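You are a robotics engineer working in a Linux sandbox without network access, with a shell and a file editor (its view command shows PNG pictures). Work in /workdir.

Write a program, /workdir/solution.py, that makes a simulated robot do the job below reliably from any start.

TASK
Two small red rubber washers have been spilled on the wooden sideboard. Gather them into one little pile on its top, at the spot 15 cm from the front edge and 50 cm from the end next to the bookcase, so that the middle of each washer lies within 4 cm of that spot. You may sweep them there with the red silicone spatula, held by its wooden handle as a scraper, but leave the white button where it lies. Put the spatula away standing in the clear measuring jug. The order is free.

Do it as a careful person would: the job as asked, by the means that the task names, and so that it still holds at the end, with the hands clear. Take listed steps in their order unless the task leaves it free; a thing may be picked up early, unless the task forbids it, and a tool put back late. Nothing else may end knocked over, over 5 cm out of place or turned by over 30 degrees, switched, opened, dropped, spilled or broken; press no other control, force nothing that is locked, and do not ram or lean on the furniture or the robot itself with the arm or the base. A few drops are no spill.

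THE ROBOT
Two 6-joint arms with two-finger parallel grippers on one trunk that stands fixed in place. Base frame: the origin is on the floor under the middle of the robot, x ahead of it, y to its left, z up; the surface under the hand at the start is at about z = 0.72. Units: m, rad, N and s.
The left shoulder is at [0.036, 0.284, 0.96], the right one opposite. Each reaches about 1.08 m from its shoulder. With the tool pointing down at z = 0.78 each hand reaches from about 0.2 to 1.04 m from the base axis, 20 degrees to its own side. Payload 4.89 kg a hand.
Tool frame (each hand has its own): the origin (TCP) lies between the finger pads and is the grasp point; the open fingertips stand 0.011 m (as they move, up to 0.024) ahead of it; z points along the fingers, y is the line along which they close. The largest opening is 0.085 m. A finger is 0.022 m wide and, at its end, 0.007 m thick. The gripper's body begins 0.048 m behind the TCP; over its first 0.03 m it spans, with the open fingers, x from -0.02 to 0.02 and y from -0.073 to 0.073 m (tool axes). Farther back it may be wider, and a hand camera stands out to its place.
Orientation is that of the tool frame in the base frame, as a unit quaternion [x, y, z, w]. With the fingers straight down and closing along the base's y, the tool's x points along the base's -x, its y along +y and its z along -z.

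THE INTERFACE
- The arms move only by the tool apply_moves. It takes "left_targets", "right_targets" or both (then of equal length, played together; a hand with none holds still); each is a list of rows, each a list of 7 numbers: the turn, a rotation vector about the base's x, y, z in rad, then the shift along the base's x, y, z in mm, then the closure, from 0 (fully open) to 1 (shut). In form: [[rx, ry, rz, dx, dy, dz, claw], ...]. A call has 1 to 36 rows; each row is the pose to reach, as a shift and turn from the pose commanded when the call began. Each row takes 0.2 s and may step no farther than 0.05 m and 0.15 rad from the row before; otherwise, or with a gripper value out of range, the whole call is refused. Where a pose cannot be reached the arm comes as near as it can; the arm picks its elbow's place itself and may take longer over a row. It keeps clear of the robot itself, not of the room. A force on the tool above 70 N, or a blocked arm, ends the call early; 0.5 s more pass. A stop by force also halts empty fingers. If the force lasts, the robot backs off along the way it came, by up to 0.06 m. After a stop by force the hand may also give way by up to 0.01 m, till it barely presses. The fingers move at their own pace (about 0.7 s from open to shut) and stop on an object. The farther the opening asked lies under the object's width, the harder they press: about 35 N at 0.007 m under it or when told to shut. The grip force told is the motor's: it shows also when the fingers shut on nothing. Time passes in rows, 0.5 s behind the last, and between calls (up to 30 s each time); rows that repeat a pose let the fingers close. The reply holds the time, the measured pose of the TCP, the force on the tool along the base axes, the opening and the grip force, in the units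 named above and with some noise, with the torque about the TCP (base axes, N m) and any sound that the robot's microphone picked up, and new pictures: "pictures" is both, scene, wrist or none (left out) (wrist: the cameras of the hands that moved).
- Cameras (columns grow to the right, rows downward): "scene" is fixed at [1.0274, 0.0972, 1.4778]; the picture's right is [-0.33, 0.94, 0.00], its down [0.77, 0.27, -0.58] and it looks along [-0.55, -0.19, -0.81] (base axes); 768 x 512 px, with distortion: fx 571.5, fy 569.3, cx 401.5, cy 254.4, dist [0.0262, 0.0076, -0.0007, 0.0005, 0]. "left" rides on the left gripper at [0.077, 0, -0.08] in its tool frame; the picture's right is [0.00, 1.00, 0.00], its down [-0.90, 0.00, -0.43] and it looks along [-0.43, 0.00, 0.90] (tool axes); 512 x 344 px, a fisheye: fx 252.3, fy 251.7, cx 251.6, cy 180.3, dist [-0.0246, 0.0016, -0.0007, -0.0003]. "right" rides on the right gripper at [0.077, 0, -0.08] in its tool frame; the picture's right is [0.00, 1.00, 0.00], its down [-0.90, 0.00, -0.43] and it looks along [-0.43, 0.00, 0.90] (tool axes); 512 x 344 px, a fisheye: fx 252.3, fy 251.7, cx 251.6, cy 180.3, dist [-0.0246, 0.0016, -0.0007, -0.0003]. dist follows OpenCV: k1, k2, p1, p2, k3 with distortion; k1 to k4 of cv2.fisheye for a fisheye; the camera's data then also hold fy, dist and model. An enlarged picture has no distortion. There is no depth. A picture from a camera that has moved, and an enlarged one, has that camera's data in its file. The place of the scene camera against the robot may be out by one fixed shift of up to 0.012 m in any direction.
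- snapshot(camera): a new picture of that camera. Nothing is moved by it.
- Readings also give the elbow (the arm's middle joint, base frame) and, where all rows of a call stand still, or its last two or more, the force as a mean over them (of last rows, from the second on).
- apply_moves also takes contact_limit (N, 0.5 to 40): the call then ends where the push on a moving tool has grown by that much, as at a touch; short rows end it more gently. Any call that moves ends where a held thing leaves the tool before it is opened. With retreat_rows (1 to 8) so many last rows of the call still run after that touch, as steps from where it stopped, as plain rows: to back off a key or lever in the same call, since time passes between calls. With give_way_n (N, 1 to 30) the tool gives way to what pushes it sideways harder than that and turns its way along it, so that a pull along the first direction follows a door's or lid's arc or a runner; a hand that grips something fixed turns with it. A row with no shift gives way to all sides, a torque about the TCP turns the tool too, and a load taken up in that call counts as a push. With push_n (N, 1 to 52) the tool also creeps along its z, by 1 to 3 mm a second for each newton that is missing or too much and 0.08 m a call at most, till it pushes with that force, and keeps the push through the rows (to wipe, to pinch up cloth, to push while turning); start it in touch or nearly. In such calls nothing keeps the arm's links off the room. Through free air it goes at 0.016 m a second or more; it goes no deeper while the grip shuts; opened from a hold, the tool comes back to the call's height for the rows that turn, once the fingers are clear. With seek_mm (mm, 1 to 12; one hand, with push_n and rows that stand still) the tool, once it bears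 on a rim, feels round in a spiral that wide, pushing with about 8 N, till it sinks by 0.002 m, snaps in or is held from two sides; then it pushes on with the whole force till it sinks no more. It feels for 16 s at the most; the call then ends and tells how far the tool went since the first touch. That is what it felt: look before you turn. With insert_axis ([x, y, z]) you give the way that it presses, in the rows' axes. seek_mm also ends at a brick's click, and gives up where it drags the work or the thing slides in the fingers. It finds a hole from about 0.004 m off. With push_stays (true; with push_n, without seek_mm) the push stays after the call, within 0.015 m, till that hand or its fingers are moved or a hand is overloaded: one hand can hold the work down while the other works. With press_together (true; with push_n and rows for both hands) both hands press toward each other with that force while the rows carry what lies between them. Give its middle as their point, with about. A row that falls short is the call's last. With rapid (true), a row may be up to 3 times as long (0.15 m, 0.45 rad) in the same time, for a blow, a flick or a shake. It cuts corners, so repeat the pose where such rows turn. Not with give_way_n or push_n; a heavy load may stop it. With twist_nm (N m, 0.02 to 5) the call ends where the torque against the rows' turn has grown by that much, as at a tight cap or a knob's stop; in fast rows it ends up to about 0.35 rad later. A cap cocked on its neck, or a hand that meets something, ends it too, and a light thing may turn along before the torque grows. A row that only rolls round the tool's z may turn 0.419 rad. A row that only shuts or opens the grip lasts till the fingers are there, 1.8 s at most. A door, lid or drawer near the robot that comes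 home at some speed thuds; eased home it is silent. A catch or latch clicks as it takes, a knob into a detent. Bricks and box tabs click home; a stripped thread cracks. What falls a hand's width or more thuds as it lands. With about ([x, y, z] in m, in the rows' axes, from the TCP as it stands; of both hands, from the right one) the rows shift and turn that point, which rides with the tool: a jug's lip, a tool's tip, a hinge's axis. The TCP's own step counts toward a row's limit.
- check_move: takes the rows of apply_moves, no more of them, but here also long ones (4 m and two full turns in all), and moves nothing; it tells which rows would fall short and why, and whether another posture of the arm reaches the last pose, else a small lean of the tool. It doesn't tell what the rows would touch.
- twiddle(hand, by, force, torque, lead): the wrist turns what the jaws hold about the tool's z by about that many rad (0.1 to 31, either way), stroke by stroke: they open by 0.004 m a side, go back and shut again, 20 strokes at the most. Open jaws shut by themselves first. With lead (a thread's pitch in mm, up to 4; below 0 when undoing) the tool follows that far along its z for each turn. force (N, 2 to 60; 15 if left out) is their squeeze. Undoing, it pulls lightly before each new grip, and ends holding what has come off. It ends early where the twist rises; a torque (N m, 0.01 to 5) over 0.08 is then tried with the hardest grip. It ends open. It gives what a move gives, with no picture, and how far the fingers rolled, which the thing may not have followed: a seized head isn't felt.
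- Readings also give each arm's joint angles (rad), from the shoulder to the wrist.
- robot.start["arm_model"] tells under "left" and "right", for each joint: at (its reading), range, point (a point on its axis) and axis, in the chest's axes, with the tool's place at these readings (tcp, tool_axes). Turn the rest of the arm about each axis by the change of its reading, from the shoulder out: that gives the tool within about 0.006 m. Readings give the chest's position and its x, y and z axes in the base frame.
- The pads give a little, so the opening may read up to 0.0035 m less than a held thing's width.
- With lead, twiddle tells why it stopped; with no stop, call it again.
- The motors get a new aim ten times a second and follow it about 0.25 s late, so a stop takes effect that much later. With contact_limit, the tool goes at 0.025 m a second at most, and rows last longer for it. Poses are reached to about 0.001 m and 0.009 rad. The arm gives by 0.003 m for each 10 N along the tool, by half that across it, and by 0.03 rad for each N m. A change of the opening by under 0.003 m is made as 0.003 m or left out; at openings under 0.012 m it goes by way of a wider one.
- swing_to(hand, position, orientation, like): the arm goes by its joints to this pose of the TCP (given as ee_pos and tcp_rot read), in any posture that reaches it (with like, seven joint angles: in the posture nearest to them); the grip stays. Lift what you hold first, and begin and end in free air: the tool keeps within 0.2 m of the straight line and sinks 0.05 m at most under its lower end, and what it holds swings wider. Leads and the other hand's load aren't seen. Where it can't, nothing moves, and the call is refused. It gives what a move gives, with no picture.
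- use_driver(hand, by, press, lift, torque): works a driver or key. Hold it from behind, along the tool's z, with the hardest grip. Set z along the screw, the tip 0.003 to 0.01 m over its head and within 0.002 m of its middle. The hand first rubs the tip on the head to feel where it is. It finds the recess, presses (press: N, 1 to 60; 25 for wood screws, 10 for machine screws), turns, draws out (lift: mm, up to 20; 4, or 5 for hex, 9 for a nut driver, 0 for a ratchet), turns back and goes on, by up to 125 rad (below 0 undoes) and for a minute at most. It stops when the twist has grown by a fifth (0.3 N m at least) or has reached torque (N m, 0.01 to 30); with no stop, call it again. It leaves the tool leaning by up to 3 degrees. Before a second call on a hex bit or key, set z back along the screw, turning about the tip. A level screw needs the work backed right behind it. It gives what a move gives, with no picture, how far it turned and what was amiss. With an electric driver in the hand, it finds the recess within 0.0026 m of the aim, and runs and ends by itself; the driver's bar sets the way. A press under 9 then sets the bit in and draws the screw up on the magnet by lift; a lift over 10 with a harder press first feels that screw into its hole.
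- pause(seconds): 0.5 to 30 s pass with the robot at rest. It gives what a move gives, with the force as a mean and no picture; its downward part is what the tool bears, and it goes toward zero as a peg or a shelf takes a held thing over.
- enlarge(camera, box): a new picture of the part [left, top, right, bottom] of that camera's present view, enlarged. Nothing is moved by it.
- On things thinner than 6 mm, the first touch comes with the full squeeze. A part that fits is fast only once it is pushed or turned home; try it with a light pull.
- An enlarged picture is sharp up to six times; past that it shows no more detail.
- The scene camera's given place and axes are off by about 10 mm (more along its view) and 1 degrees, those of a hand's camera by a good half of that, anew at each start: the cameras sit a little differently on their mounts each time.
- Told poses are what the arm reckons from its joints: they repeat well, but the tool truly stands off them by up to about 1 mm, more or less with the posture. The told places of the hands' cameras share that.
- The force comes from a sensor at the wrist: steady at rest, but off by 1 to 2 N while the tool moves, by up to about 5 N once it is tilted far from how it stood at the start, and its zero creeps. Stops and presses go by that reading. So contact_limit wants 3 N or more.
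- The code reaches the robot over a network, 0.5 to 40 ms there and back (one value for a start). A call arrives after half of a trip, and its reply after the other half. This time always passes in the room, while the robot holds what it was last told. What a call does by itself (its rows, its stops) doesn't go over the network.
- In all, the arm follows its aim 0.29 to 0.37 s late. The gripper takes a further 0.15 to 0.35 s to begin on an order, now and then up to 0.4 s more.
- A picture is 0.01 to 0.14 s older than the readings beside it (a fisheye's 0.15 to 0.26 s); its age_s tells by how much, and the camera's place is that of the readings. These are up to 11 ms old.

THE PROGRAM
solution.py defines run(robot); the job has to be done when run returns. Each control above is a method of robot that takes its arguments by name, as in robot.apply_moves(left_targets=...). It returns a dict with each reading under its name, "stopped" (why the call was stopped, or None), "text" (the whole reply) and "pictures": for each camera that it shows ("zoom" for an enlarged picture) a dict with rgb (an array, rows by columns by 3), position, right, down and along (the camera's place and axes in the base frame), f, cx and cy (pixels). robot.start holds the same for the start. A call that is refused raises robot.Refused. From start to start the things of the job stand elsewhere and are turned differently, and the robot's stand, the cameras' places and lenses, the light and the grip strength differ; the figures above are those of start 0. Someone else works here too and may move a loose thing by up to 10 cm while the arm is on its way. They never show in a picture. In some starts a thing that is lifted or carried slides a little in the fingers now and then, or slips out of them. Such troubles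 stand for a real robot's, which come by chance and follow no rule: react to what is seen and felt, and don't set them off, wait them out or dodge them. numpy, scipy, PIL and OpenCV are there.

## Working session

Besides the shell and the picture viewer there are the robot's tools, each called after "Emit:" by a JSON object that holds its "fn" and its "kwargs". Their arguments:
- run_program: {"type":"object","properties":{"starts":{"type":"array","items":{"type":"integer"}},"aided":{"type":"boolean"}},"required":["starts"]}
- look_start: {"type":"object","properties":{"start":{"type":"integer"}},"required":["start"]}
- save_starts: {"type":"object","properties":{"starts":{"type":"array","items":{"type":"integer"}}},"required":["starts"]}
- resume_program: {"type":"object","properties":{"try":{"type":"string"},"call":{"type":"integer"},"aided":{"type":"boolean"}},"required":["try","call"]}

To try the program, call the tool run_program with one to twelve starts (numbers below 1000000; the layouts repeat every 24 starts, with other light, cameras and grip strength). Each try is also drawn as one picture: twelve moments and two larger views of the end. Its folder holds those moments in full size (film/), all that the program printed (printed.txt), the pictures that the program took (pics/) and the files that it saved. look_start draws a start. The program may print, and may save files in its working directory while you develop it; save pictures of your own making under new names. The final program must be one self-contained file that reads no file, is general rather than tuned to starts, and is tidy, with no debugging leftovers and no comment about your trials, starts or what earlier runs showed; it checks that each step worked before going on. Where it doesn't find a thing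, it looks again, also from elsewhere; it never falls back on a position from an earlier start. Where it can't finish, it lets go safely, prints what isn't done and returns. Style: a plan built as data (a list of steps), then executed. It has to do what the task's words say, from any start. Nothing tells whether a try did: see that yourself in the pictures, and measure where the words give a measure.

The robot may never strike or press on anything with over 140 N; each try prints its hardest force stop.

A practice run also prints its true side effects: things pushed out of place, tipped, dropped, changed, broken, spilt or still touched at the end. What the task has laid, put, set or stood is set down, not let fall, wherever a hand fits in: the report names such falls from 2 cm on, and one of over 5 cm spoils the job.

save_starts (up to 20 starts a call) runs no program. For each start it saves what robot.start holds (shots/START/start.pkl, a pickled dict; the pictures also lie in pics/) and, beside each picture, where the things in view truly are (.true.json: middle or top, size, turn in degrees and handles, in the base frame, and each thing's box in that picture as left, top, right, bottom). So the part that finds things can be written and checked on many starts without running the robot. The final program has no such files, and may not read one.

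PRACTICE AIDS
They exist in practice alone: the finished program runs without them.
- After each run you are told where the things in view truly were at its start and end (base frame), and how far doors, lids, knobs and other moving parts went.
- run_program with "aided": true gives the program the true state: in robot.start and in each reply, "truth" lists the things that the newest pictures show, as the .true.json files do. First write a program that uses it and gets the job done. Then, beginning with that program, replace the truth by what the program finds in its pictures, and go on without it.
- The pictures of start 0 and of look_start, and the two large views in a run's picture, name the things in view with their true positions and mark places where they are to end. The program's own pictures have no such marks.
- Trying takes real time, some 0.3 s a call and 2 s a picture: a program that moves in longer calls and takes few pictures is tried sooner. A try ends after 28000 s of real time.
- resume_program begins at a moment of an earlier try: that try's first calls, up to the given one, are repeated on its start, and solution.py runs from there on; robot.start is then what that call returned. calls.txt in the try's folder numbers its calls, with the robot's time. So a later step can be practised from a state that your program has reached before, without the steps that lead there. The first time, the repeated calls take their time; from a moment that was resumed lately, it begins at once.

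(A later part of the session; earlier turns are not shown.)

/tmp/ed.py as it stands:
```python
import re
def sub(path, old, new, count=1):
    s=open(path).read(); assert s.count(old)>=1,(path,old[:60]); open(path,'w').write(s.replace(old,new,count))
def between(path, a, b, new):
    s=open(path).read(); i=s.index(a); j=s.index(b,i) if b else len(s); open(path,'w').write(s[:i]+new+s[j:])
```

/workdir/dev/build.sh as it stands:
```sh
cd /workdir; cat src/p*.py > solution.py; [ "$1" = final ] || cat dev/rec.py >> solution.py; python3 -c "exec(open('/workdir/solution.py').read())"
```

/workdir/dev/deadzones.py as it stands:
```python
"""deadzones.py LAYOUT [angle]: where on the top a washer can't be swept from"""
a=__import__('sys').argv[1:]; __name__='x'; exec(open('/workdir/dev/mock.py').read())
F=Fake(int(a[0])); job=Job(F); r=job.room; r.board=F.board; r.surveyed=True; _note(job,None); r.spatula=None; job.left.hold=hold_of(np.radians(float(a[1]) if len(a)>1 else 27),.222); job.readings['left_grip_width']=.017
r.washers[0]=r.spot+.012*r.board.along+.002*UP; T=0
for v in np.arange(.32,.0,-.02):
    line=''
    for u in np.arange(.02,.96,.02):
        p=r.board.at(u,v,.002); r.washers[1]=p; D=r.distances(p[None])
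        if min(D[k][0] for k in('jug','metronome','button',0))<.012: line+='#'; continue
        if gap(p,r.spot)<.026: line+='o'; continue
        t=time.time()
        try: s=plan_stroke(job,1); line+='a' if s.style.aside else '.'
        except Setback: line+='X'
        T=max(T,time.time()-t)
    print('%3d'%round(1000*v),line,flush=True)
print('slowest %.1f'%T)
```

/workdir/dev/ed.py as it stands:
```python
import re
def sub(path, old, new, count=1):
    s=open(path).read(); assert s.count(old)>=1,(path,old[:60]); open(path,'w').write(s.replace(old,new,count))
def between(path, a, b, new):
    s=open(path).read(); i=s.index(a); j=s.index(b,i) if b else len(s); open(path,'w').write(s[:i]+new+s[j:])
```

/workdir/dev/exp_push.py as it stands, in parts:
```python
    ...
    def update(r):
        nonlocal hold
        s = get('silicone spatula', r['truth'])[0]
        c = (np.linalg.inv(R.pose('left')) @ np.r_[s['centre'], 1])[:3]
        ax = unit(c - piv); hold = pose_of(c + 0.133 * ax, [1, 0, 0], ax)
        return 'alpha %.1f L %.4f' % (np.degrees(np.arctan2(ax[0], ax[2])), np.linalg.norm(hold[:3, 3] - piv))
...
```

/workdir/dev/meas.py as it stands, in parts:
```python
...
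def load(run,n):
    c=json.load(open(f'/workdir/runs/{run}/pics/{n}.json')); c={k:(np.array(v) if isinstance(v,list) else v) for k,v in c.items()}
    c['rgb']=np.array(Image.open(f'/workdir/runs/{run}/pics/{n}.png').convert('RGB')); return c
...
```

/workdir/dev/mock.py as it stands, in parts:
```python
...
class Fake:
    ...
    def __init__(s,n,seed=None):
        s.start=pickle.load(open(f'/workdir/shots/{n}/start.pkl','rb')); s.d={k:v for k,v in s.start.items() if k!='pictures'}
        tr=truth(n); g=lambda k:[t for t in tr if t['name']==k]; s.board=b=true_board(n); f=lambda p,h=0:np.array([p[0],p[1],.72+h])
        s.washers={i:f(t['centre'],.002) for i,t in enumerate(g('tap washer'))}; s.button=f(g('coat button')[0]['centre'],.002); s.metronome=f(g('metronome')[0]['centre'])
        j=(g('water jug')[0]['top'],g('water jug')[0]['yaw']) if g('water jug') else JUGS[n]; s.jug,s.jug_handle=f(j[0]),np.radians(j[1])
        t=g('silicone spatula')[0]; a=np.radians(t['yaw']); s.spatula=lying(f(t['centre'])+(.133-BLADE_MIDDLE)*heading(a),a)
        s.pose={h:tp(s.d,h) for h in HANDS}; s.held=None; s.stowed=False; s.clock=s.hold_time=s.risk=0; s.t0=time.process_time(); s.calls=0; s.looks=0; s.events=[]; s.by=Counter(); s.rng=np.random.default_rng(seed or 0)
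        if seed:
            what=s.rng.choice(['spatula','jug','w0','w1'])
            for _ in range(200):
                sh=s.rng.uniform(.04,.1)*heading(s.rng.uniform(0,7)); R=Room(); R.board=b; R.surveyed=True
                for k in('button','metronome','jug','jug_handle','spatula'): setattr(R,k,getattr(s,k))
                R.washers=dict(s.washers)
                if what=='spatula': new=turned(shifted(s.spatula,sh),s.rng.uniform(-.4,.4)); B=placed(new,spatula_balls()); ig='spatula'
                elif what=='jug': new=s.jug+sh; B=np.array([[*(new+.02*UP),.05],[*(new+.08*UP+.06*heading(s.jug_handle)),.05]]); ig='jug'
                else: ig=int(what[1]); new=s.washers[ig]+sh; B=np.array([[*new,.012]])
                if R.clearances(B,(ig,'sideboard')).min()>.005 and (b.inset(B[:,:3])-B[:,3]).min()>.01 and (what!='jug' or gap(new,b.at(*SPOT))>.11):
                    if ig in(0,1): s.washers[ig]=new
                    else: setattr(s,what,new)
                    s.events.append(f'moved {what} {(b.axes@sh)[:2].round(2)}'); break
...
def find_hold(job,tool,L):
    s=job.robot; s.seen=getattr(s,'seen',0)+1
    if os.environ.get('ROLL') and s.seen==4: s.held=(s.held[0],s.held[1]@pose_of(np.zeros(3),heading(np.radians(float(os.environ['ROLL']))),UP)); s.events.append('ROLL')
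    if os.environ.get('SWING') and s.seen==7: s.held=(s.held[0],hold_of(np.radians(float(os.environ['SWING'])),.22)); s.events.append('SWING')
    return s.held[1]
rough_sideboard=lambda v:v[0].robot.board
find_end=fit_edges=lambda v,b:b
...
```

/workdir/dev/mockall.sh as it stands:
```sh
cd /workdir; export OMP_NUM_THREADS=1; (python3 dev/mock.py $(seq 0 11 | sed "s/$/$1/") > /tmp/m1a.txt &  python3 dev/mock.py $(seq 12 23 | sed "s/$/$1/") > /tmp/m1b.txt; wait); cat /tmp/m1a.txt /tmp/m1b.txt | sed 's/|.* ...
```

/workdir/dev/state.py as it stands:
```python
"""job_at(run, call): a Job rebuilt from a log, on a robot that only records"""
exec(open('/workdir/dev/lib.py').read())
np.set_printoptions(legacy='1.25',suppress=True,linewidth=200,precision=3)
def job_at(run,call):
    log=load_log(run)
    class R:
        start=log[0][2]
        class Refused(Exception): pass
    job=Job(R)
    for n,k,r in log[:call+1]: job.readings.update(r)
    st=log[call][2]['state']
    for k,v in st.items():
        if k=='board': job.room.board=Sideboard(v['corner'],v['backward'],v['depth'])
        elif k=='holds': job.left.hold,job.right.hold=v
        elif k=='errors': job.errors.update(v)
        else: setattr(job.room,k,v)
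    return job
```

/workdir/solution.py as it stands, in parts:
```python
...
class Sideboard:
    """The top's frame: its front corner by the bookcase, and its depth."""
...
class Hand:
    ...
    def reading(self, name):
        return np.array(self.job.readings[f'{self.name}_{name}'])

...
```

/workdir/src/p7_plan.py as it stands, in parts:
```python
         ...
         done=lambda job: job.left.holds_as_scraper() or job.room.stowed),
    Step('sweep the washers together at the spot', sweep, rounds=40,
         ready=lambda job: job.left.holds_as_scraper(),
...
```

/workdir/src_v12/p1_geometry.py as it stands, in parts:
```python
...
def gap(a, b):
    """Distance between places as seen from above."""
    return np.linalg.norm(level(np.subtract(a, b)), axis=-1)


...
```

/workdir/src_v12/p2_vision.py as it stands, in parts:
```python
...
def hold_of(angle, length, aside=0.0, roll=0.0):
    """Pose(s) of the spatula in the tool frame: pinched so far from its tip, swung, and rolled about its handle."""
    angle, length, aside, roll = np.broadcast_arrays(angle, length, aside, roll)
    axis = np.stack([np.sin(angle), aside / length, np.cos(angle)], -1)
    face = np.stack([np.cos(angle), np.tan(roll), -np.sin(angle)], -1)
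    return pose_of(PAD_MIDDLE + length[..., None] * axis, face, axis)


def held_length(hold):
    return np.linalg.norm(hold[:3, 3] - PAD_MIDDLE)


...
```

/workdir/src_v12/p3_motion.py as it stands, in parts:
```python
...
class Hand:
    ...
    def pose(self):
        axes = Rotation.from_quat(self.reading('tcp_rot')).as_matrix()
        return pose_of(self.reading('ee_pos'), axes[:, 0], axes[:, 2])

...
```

```bash
cd /workdir && cat > dev/resume.py <<'E'


_Job = Job
def Job(robot):
    log = _pickle.load(open('/workdir/runs/%s/log.pkl' % RESUME[0], 'rb')); call = RESUME[1]
    first = dict(log[0][2]); first['pictures'] = {c: dict(p, rgb=cv2.imdecode(p['rgb'], 1)) for c, p in first['pictures'].items()}
    now, robot.start = robot.start, first
    robot.log[0] = log[0]
    job = _Job(robot)
    job.readings.update(now)
    for k, v in log[call][2]['state'].items():
        if k == 'board': job.room.board = Sideboard(v['corner'], v['backward'], v['depth'])
        elif k == 'holds': job.left.hold, job.right.hold = v
        elif k == 'errors': job.errors.update(v)
        else: setattr(job.room, k, v)
    for h in job.hands:
        h.opening = 0 if h.hold is not None else h.reading('grip_width')
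    return job
E
python3 dev/show.py 037_start190 184 193; sh dev/build.sh; cat dev/resume.py >> solution.py; echo "RESUME=('037_start190',190)" >> solution.py; sed -n 188,191p runs/037_start190/calls.txt
```

```text
184 sweep l t289 [492 149 222] tip[469 142   0] w17 F1 
185 sweep>look l 
187 sweep l t292 [485 147 244] tip[460 140  22] w17 F0 
188 sweep>look l 
190 stand_in_>confirm><genexpr>>look_at>travel l t298 [501 142 243] tip[461 140  23] w17 F1 
191 stand_in_>confirm><genexpr>>look_at>travel l t303 [786  72 292] tip[797  74  69] w17 F1 
192 stand_in_>confirm><genexpr>>look_at>look l 
188 291.9 s snapshot
189 291.9 s snapshot
190 297.5 s apply_moves
191 302.8 s apply_moves
```

Emit:
{"fn": "resume_program", "kwargs": {"try": "runs/037_start190", "call": 190}}

```text
start 190: the program ran to its end; ended at 386 s after 37 calls; force stops 0; side effects: none; picture: runs/038_start190/film.png
truly, at the start (base frame, m): tap washer middle [0.347, -0.456, 0.722], turned 109.0 degrees; teak sideboard top top [0.971, 0.019, 0.72], turned -135.0 degrees; tap washer middle [0.626, -0.15, 0.722], turned -26.0 degrees; silicone spatula middle [0.851, -0.178, 0.726], turned 81.0 degrees; metronome rod middle [0.486, -0.373, 0.855], turned to 0.0 degrees (shut -32.0, open 32.0); metronome catch middle [0.481, -0.368, 0.782], slid to 0.0 (shut 0.0, open 0.04); metronome middle [0.53, -0.417, 0.825], turned -135.0 degrees; metronome key middle [0.476, -0.471, 0.75], turned to 0.0 degrees (shut 0.0, open 360.0); coat button middle [0.691, -0.369, 0.722], turned 45.0 degrees; top teak sideboard drawer middle [0.551, -0.306, 0.597], slid to 0.0 (shut 0.0, open 0.338); measuring jug middle [1.017, 0.031, 0.792], turned -118.0 degrees
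truly, at the end (base frame, m): tap washer middle [0.693, -0.153, 0.722], turned 115.0 degrees; teak sideboard top top [0.971, 0.019, 0.72], turned -135.0 degrees; tap washer middle [0.71, -0.137, 0.722], turned -45.0 degrees; silicone spatula middle [0.984, 0.04, 0.843], turned 9.0 degrees; book middle [0.338, -0.687, 1.216], turned -135.0 degrees
truly, parts that move: metronome rod turns from -32 (shut) to 32 (open) degrees: 0 at the start, 0 to 0 on the way, 0 at the end; metronome catch slides from 0 (shut) to 40 (open) mm: 0 at the start, 0 to 0 on the way, 0 at the end; metronome key turns from 0 (shut) to 360 (open) degrees: 0 at the start, 0 to 0 on the way, 0 at the end; top teak sideboard drawer slides from 0 (shut) to 338 (open) mm: 0 at the start, 0 to 0 on the way, 0 at the end; record player tone arm turns from 0 (shut) to 44 (open) degrees: 0 at the start, 0 to 0 on the way, 0 at the end; right teak sideboard door turns from 0 (shut) to 108 (open) degrees: 0 at the start, 0 to 0 on the way, 0 at the end; record player platter turns from 0 (shut) to 360 (open) degrees: 0 at the start, 0 to 0 on the way, 0 at the end
Trying to stand the spatula in the jug: no way was found into the jug, so the spatula is taken anew.
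Done: the washers lie at the spot
Done: the spatula stands in the jug
Done: the hands are clear
```

```bash
cd /workdir && python3 dev/show.py 038_start190 1 40 | grep -v " l $"; sed -i "s/^RESUME=.*/RESUME=('037_start181',86)/" solution.py; python3 - <<'E'
import pickle
log=pickle.load(open('/workdir/runs/038_start190/log.pkl','rb'))
print([(i,k) for i,(n,_,r) in enumerate(log) for k in r if 'lean' in k or 'reach' in k or 'heard' in k])
E
```

```text
1 stand_in_>confirm><genexpr>>look_at>travel l t303 [786  71 291] tip[796  73  68] w17 F0 
4 stand_in_>put_down>lay_down>travel l t310 [850 -40  42] tip[918 172  40] w17 F4 
5 stand_in_>put_down>lay_down l t313 [850 -40   8] tip[918 173   8] w17 F2 
6 stand_in_>put_down>lay_down>open_to l t315 [850 -40   8]  w46 F3 
7 stand_in_>put_down>lay_down l t317 [850 -41  51]  w46 F4 
8 stand_in_>put_down>lay_down>confirm><genexpr>>look_at>travel l t321 [881  50 141]  w46 F1 
11 take_spat>pick_up>travel l t326 [855 -28 114]  w46 F3 
12 take_spat>pick_up>travel l t329 [849 -45 109]  w46 F3 
15 take_spat>pick_up l t330 [851 -42  39]  w46 F3 
16 take_spat>pick_up l t333 [850 -43   9]  w46 F3 
17 take_spat>pick_up>open_to l t335 [850 -43   9]  w17 F3 
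18 take_spat>pick_up l t336 [849 -43  44] tip[919 173  42] w16 F3 
19 stand_in_>confirm><genexpr>>look_at>travel l t341 [933  92 202] tip[1003  307  199] w17 F3 
22 stand_in_>travel l t350 [844  58 202] tip[922 184  30] w16 F2 
23 stand_in_>travel l t358 [724 168 407] tip[788 215 195] w17 F3 
24 stand_in_>travel l t360 [794 195 383] tip[859 243 171] w16 F3 
25 stand_in_ l t368 [810 207 227] tip[874 254  15] w18 F3 
26 stand_in_ l t371 [810 207 216] tip[874 254   4] w18 F2 stopped in row
29 stand_in_>open_to l t373 [810 207 216]  w46 F2 
30 stand_in_ l t376 [753 162 284]  w46 F2 
31 stand_in_>confirm><genexpr>>look_at>travel l t378 [753 162 325]  w46 F3 
34 clear_han>look_at>travel l t381 [510  60 175]  w46 F3 
37 clear_han>park l t386 [ 591 -363  660]  w46 F1 
[]
```

View /workdir/runs/038_start190/film.png

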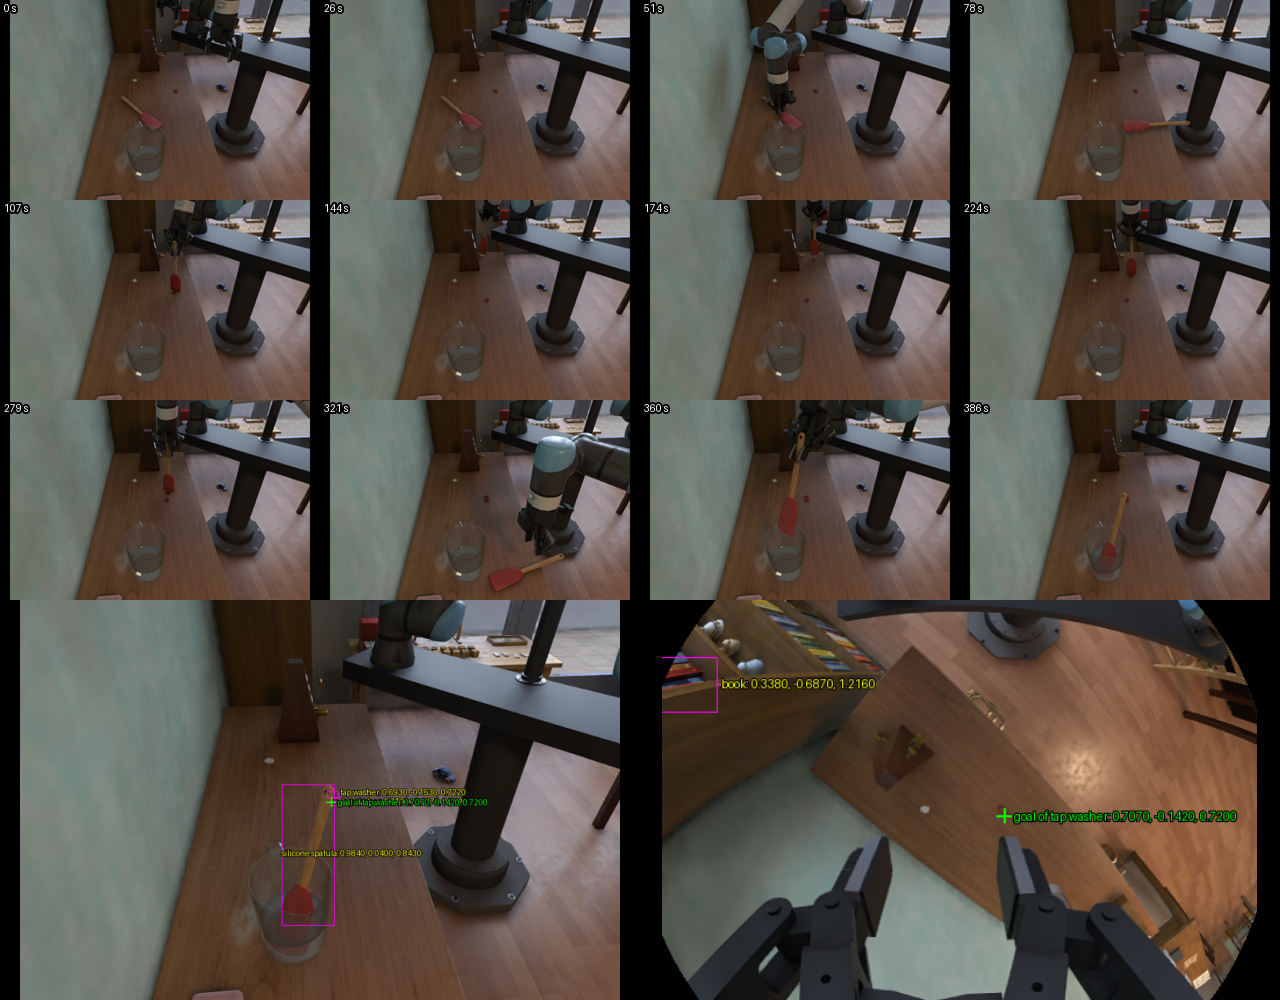

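Emit:
{"fn": "resume_program", "kwargs": {"try": "runs/037_start181", "call": 86}}

```text
start 181: the program ran to its end; ended at 265 s after 77 calls; force stops 0; side effects: none; picture: runs/039_start181/film.png
truly, at the start (base frame, m): tap washer middle [0.353, -0.402, 0.722], turned 130.0 degrees; teak sideboard top top [0.971, 0.019, 0.72], turned -135.0 degrees; tap washer middle [0.628, -0.13, 0.722], turned 93.0 degrees; silicone spatula middle [0.732, -0.073, 0.726], turned -45.0 degrees; water jug top [0.938, 0.104, 0.724], turned -115.0 degrees; metronome rod middle [0.486, -0.373, 0.855], turned to 0.0 degrees (shut -32.0, open 32.0); metronome middle [0.53, -0.417, 0.825], turned -135.0 degrees; metronome catch middle [0.481, -0.368, 0.782], slid to 0.0 (shut 0.0, open 0.04); coat button middle [0.665, -0.395, 0.722], turned 45.0 degrees; measuring jug middle [0.931, 0.091, 0.792], turned -115.0 degrees
truly, at the end (base frame, m): tap washer middle [0.693, -0.147, 0.722], turned 101.0 degrees; teak sideboard top top [0.971, 0.019, 0.72], turned -135.0 degrees; tap washer middle [0.713, -0.132, 0.722], turned 118.0 degrees; silicone spatula middle [0.9, 0.089, 0.844], turned 25.0 degrees; book middle [0.338, -0.687, 1.216], turned -135.0 degrees
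truly, parts that move: metronome rod turns from -32 (shut) to 32 (open) degrees: 0 at the start, 0 to 0 on the way, 0 at the end; metronome catch slides from 0 (shut) to 40 (open) mm: 0 at the start, 0 to 0 on the way, 0 at the end; record player tone arm turns from 0 (shut) to 44 (open) degrees: 0 at the start, 0 to 0 on the way, 0 at the end; top teak sideboard drawer slides from 0 (shut) to 338 (open) mm: 0 at the start, 0 to 0 on the way, 0 at the end; right teak sideboard door turns from 0 (shut) to 108 (open) degrees: 0 at the start, 0 to 0 on the way, 0 at the end; middle teak sideboard drawer slides from 0 (shut) to 338 (open) mm: 0 at the start, 0 to 0 on the way, 0 at the end
Done: the washers lie at the spot
Done: the spatula stands in the jug
Done: the hands are clear
```

```bash
cd /workdir && rm -rf src_v13 && cp -r src src_v13 && sh dev/build.sh final
python3 - <<'E'
exec(open('dev/ed.py').read())
sub('dev/mock.py',"    return s.held[1]\n","""    if os.environ.get('FUZZ'):
        H=s.held[1]; a,r,L=np.arctan2(H[0,2],H[2,2]),np.arcsin(H[1,0]),held_length(H)
        if not hasattr(s,'rates'): s.rates=s.rng.uniform(0,.035),s.rng.normal(0,.015)
        a+=s.rng.normal(0,.01)-s.rates[0]*np.sign(s.rng.normal(.8,1)); r+=s.rates[1]
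        if s.rng.random()<.03: a+=s.rng.normal(0,.2); L+=s.rng.uniform(0,.015); r+=s.rng.normal(0,.2)
        new=hold_of(a,L,0,r); S=s.pose[s.held[0]]@new
        if S[2,3]>.7202: s.held=(s.held[0],new)
        else: s.held=(s.held[0],hold_of(a,L-(.7203-S[2,3]),0,r))
    return s.held[1]
""")
sub('dev/mock.py',"        if seed:\n            what","        if seed and not os.environ.get('FUZZ'):\n            what")
E
f(){ cat /tmp/m1a.txt /tmp/m1b.txt | sed 's/ hold.*cpu/ cpu/; s/-6[fb]\** //g; s/Trying to //g; s/stand the spatula in the jug: no way was found into the jug, so the spatula is taken anew/NOJUG/; s/sweep the washers together at the spot//g; s/|.*|/|/' | grep "{" | cut -c1-260; }
for s in 1 2 3 4; do FUZZ=1 sh dev/mockall.sh ":$s" 10 >/dev/null; f; done
```

```text
0:1 241s cpu 15| [11, 13] {'stand the spatula in the jug: rammed.': 1}
1:1 227s cpu 9| [16, 9] {'stand the spatula in the jug: rammed.': 1}
3:1 292s cpu 6| [14, 12] {'stand the spatula in the jug: rammed.': 1}
6:1 200s cpu 3| [16, 16] {'stand the spatula in the jug: rammed.': 1}
12:1 210s cpu 4| [24, 10] {'stand the spatula in the jug: rammed.': 1}
13:1 279s cpu 5| [15, 11] {'stand the spatula in the jug: rammed.': 1}
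14:1 239s cpu 6| [16, 14] {'stand the spatula in the jug: rammed.': 1}
15:1 233s cpu 4| [15, 15] {'stand the spatula in the jug: rammed.': 1}
17:1 227s cpu 4| [7, 22] {'stand the spatula in the jug: rammed.': 1}
18:1 262s cpu 4| [11, 16] {'stand the spatula in the jug: rammed.': 1}
19:1 289s cpu 4| [13, 12] {'NOJUG.': 1}
21:1 210s cpu 3| [16, 12] {'stand the spatula in the jug: rammed.': 1}
22:1 357s cpu 6| [18, 11] {'NOJUG.': 1, 'stand the spatula in the jug: rammed.': 1}
0:2 229s cpu 15| [17, 10] {'stand the spatula in the jug: rammed.': 1}
3:2 352s cpu 7| [12, 13] {'NOJUG.': 1}
7:2 218s cpu 5| [11, 23] {'stand the spatula in the jug: rammed.': 1}
9:2 221s cpu 5| [14, 12] {'stand the spatula in the jug: rammed.': 1}
10:2 257s cpu 3| [17, 8] {'NOJUG.': 1}
14:2 262s cpu 6| [16, 16] {'stand the spatula in the jug: rammed.': 1}
16:2 184s cpu 3| [14, 18] {'stand the spatula in the jug: rammed.': 1}
17:2 219s cpu 4| [16, 12] {'stand the spatula in the jug: rammed.': 1}
19:2 232s cpu 3| [16, 12] {'stand the spatula in the jug: rammed.': 1}
21:2 217s cpu 4| [12, 12] {'stand the spatula in the jug: rammed.': 1}
1:3 221s cpu 9| [12, 13] {'stand the spatula in the jug: rammed.': 1}
2:3 269s cpu 4| [19, 12] {'stand the spatula in the jug: rammed.': 1}
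5:3 273s cpu 5| [17, 18] {'stand the spatula in the jug: rammed.': 1}
7:3 201s cpu 3| [9, 20] {'stand the spatula in the jug: rammed.': 1}
12:3 270s cpu 4| [16, 12] {'NOJUG.': 1}
13:3 272s cpu 5| [14, 13] {'stand the spatula in the jug: rammed.': 1}
14:3 317s cpu 8| [17, 20] {'stand the spatula in the jug: rammed.': 1}
15:3 255s cpu 5| [16, 16] {'stand the spatula in the jug: rammed.': 1}
20:3 219s cpu 3| [11, 17] {'stand the spatula in the jug: rammed.': 1}
21:3 221s cpu 4| [16, 12] {'stand the spatula in the jug: rammed.': 1}
22:3 371s cpu 7| [17, 12] {'NOJUG.': 1, 'stand the spatula in the jug: rammed.': 1}
23:3 226s cpu 4| [18, 17] {'stand the spatula in the jug: rammed.': 1}
0:4 216s cpu 14| [15, 23] {'stand the spatula in the jug: rammed.': 1}
1:4 216s cpu 9| [12, 12] {'stand the spatula in the jug: rammed.': 1}
5:4 255s cpu 4| [12, 12] {'stand the spatula in the jug: rammed.': 1}
6:4 203s cpu 3| [8, 24] {'stand the spatula in the jug: rammed.': 1}
7:4 204s cpu 3| [18, 9] {'stand the spatula in the jug: rammed.': 1}
9:4 215s cpu 5| [15, 9] {'stand the spatula in the jug: rammed.': 1}
14:4 228s cpu 6| [5, 22] {'stand the spatula in the jug: rammed.': 1}
17:4 209s cpu 3| [12, 17] {'stand the spatula in the jug: rammed.': 1}
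21:4 199s cpu 3| [12, 12] {'stand the spatula in the jug: rammed.': 1}
22:4 347s cpu 6| [16, 10] {'NOJUG.': 1}
```

```bash
cd /workdir && python3 - <<'E'
exec(open('dev/ed.py').read())
sub('dev/mock.py',"    if os.environ.get('FUZZ'):\n        H","    if os.environ.get('FUZZ') and gap(s.spatula[:3,3],s.jug)>.05:\n        H")
E
f(){ cat /tmp/m1a.txt /tmp/m1b.txt | sed 's/ hold.*cpu/ cpu/; s/-6[fb]\** //g; s/Trying to //g; s/stand the spatula in the jug: no way was found into the jug, so the spatula is taken anew/NOJUG/; s/sweep the washers together at the spot//g; s/|.*|/|/' | grep "{" | grep -v "{'NOJUG.': 1}" | cut -c1-260; }
for s in 5 6 7 8 9 10; do FUZZ=1 sh dev/mockall.sh ":$s" 10 >/dev/null; f; done; echo finished
```

```text
2:8 351s cpu 10| [17, 7] {': there is no free way for the left arm.': 4, ': the strokes get nowhere, so the spatula is taken anew.': 1}
finished
```

```bash
cd /workdir && sh dev/build.sh && awk 'length>120{print FILENAME": "FNR": "length}' src/*; cat > dev/check.py <<'E'
"""check.py RUNDIRS: remarks of the robot and the program's own notes"""
import pickle,sys,os
for run in sys.argv[1:]:
    notes=[]
    if os.path.exists(run+'/log.pkl'):
        log=pickle.load(open(run+'/log.pkl','rb'))
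        notes=[(i,k[:50]) for i,(n,_,r) in enumerate(log) for k in r if 'lean' in k or 'reach' in k]
    if notes: print(run,notes)
E
```

```text
(no output)
```

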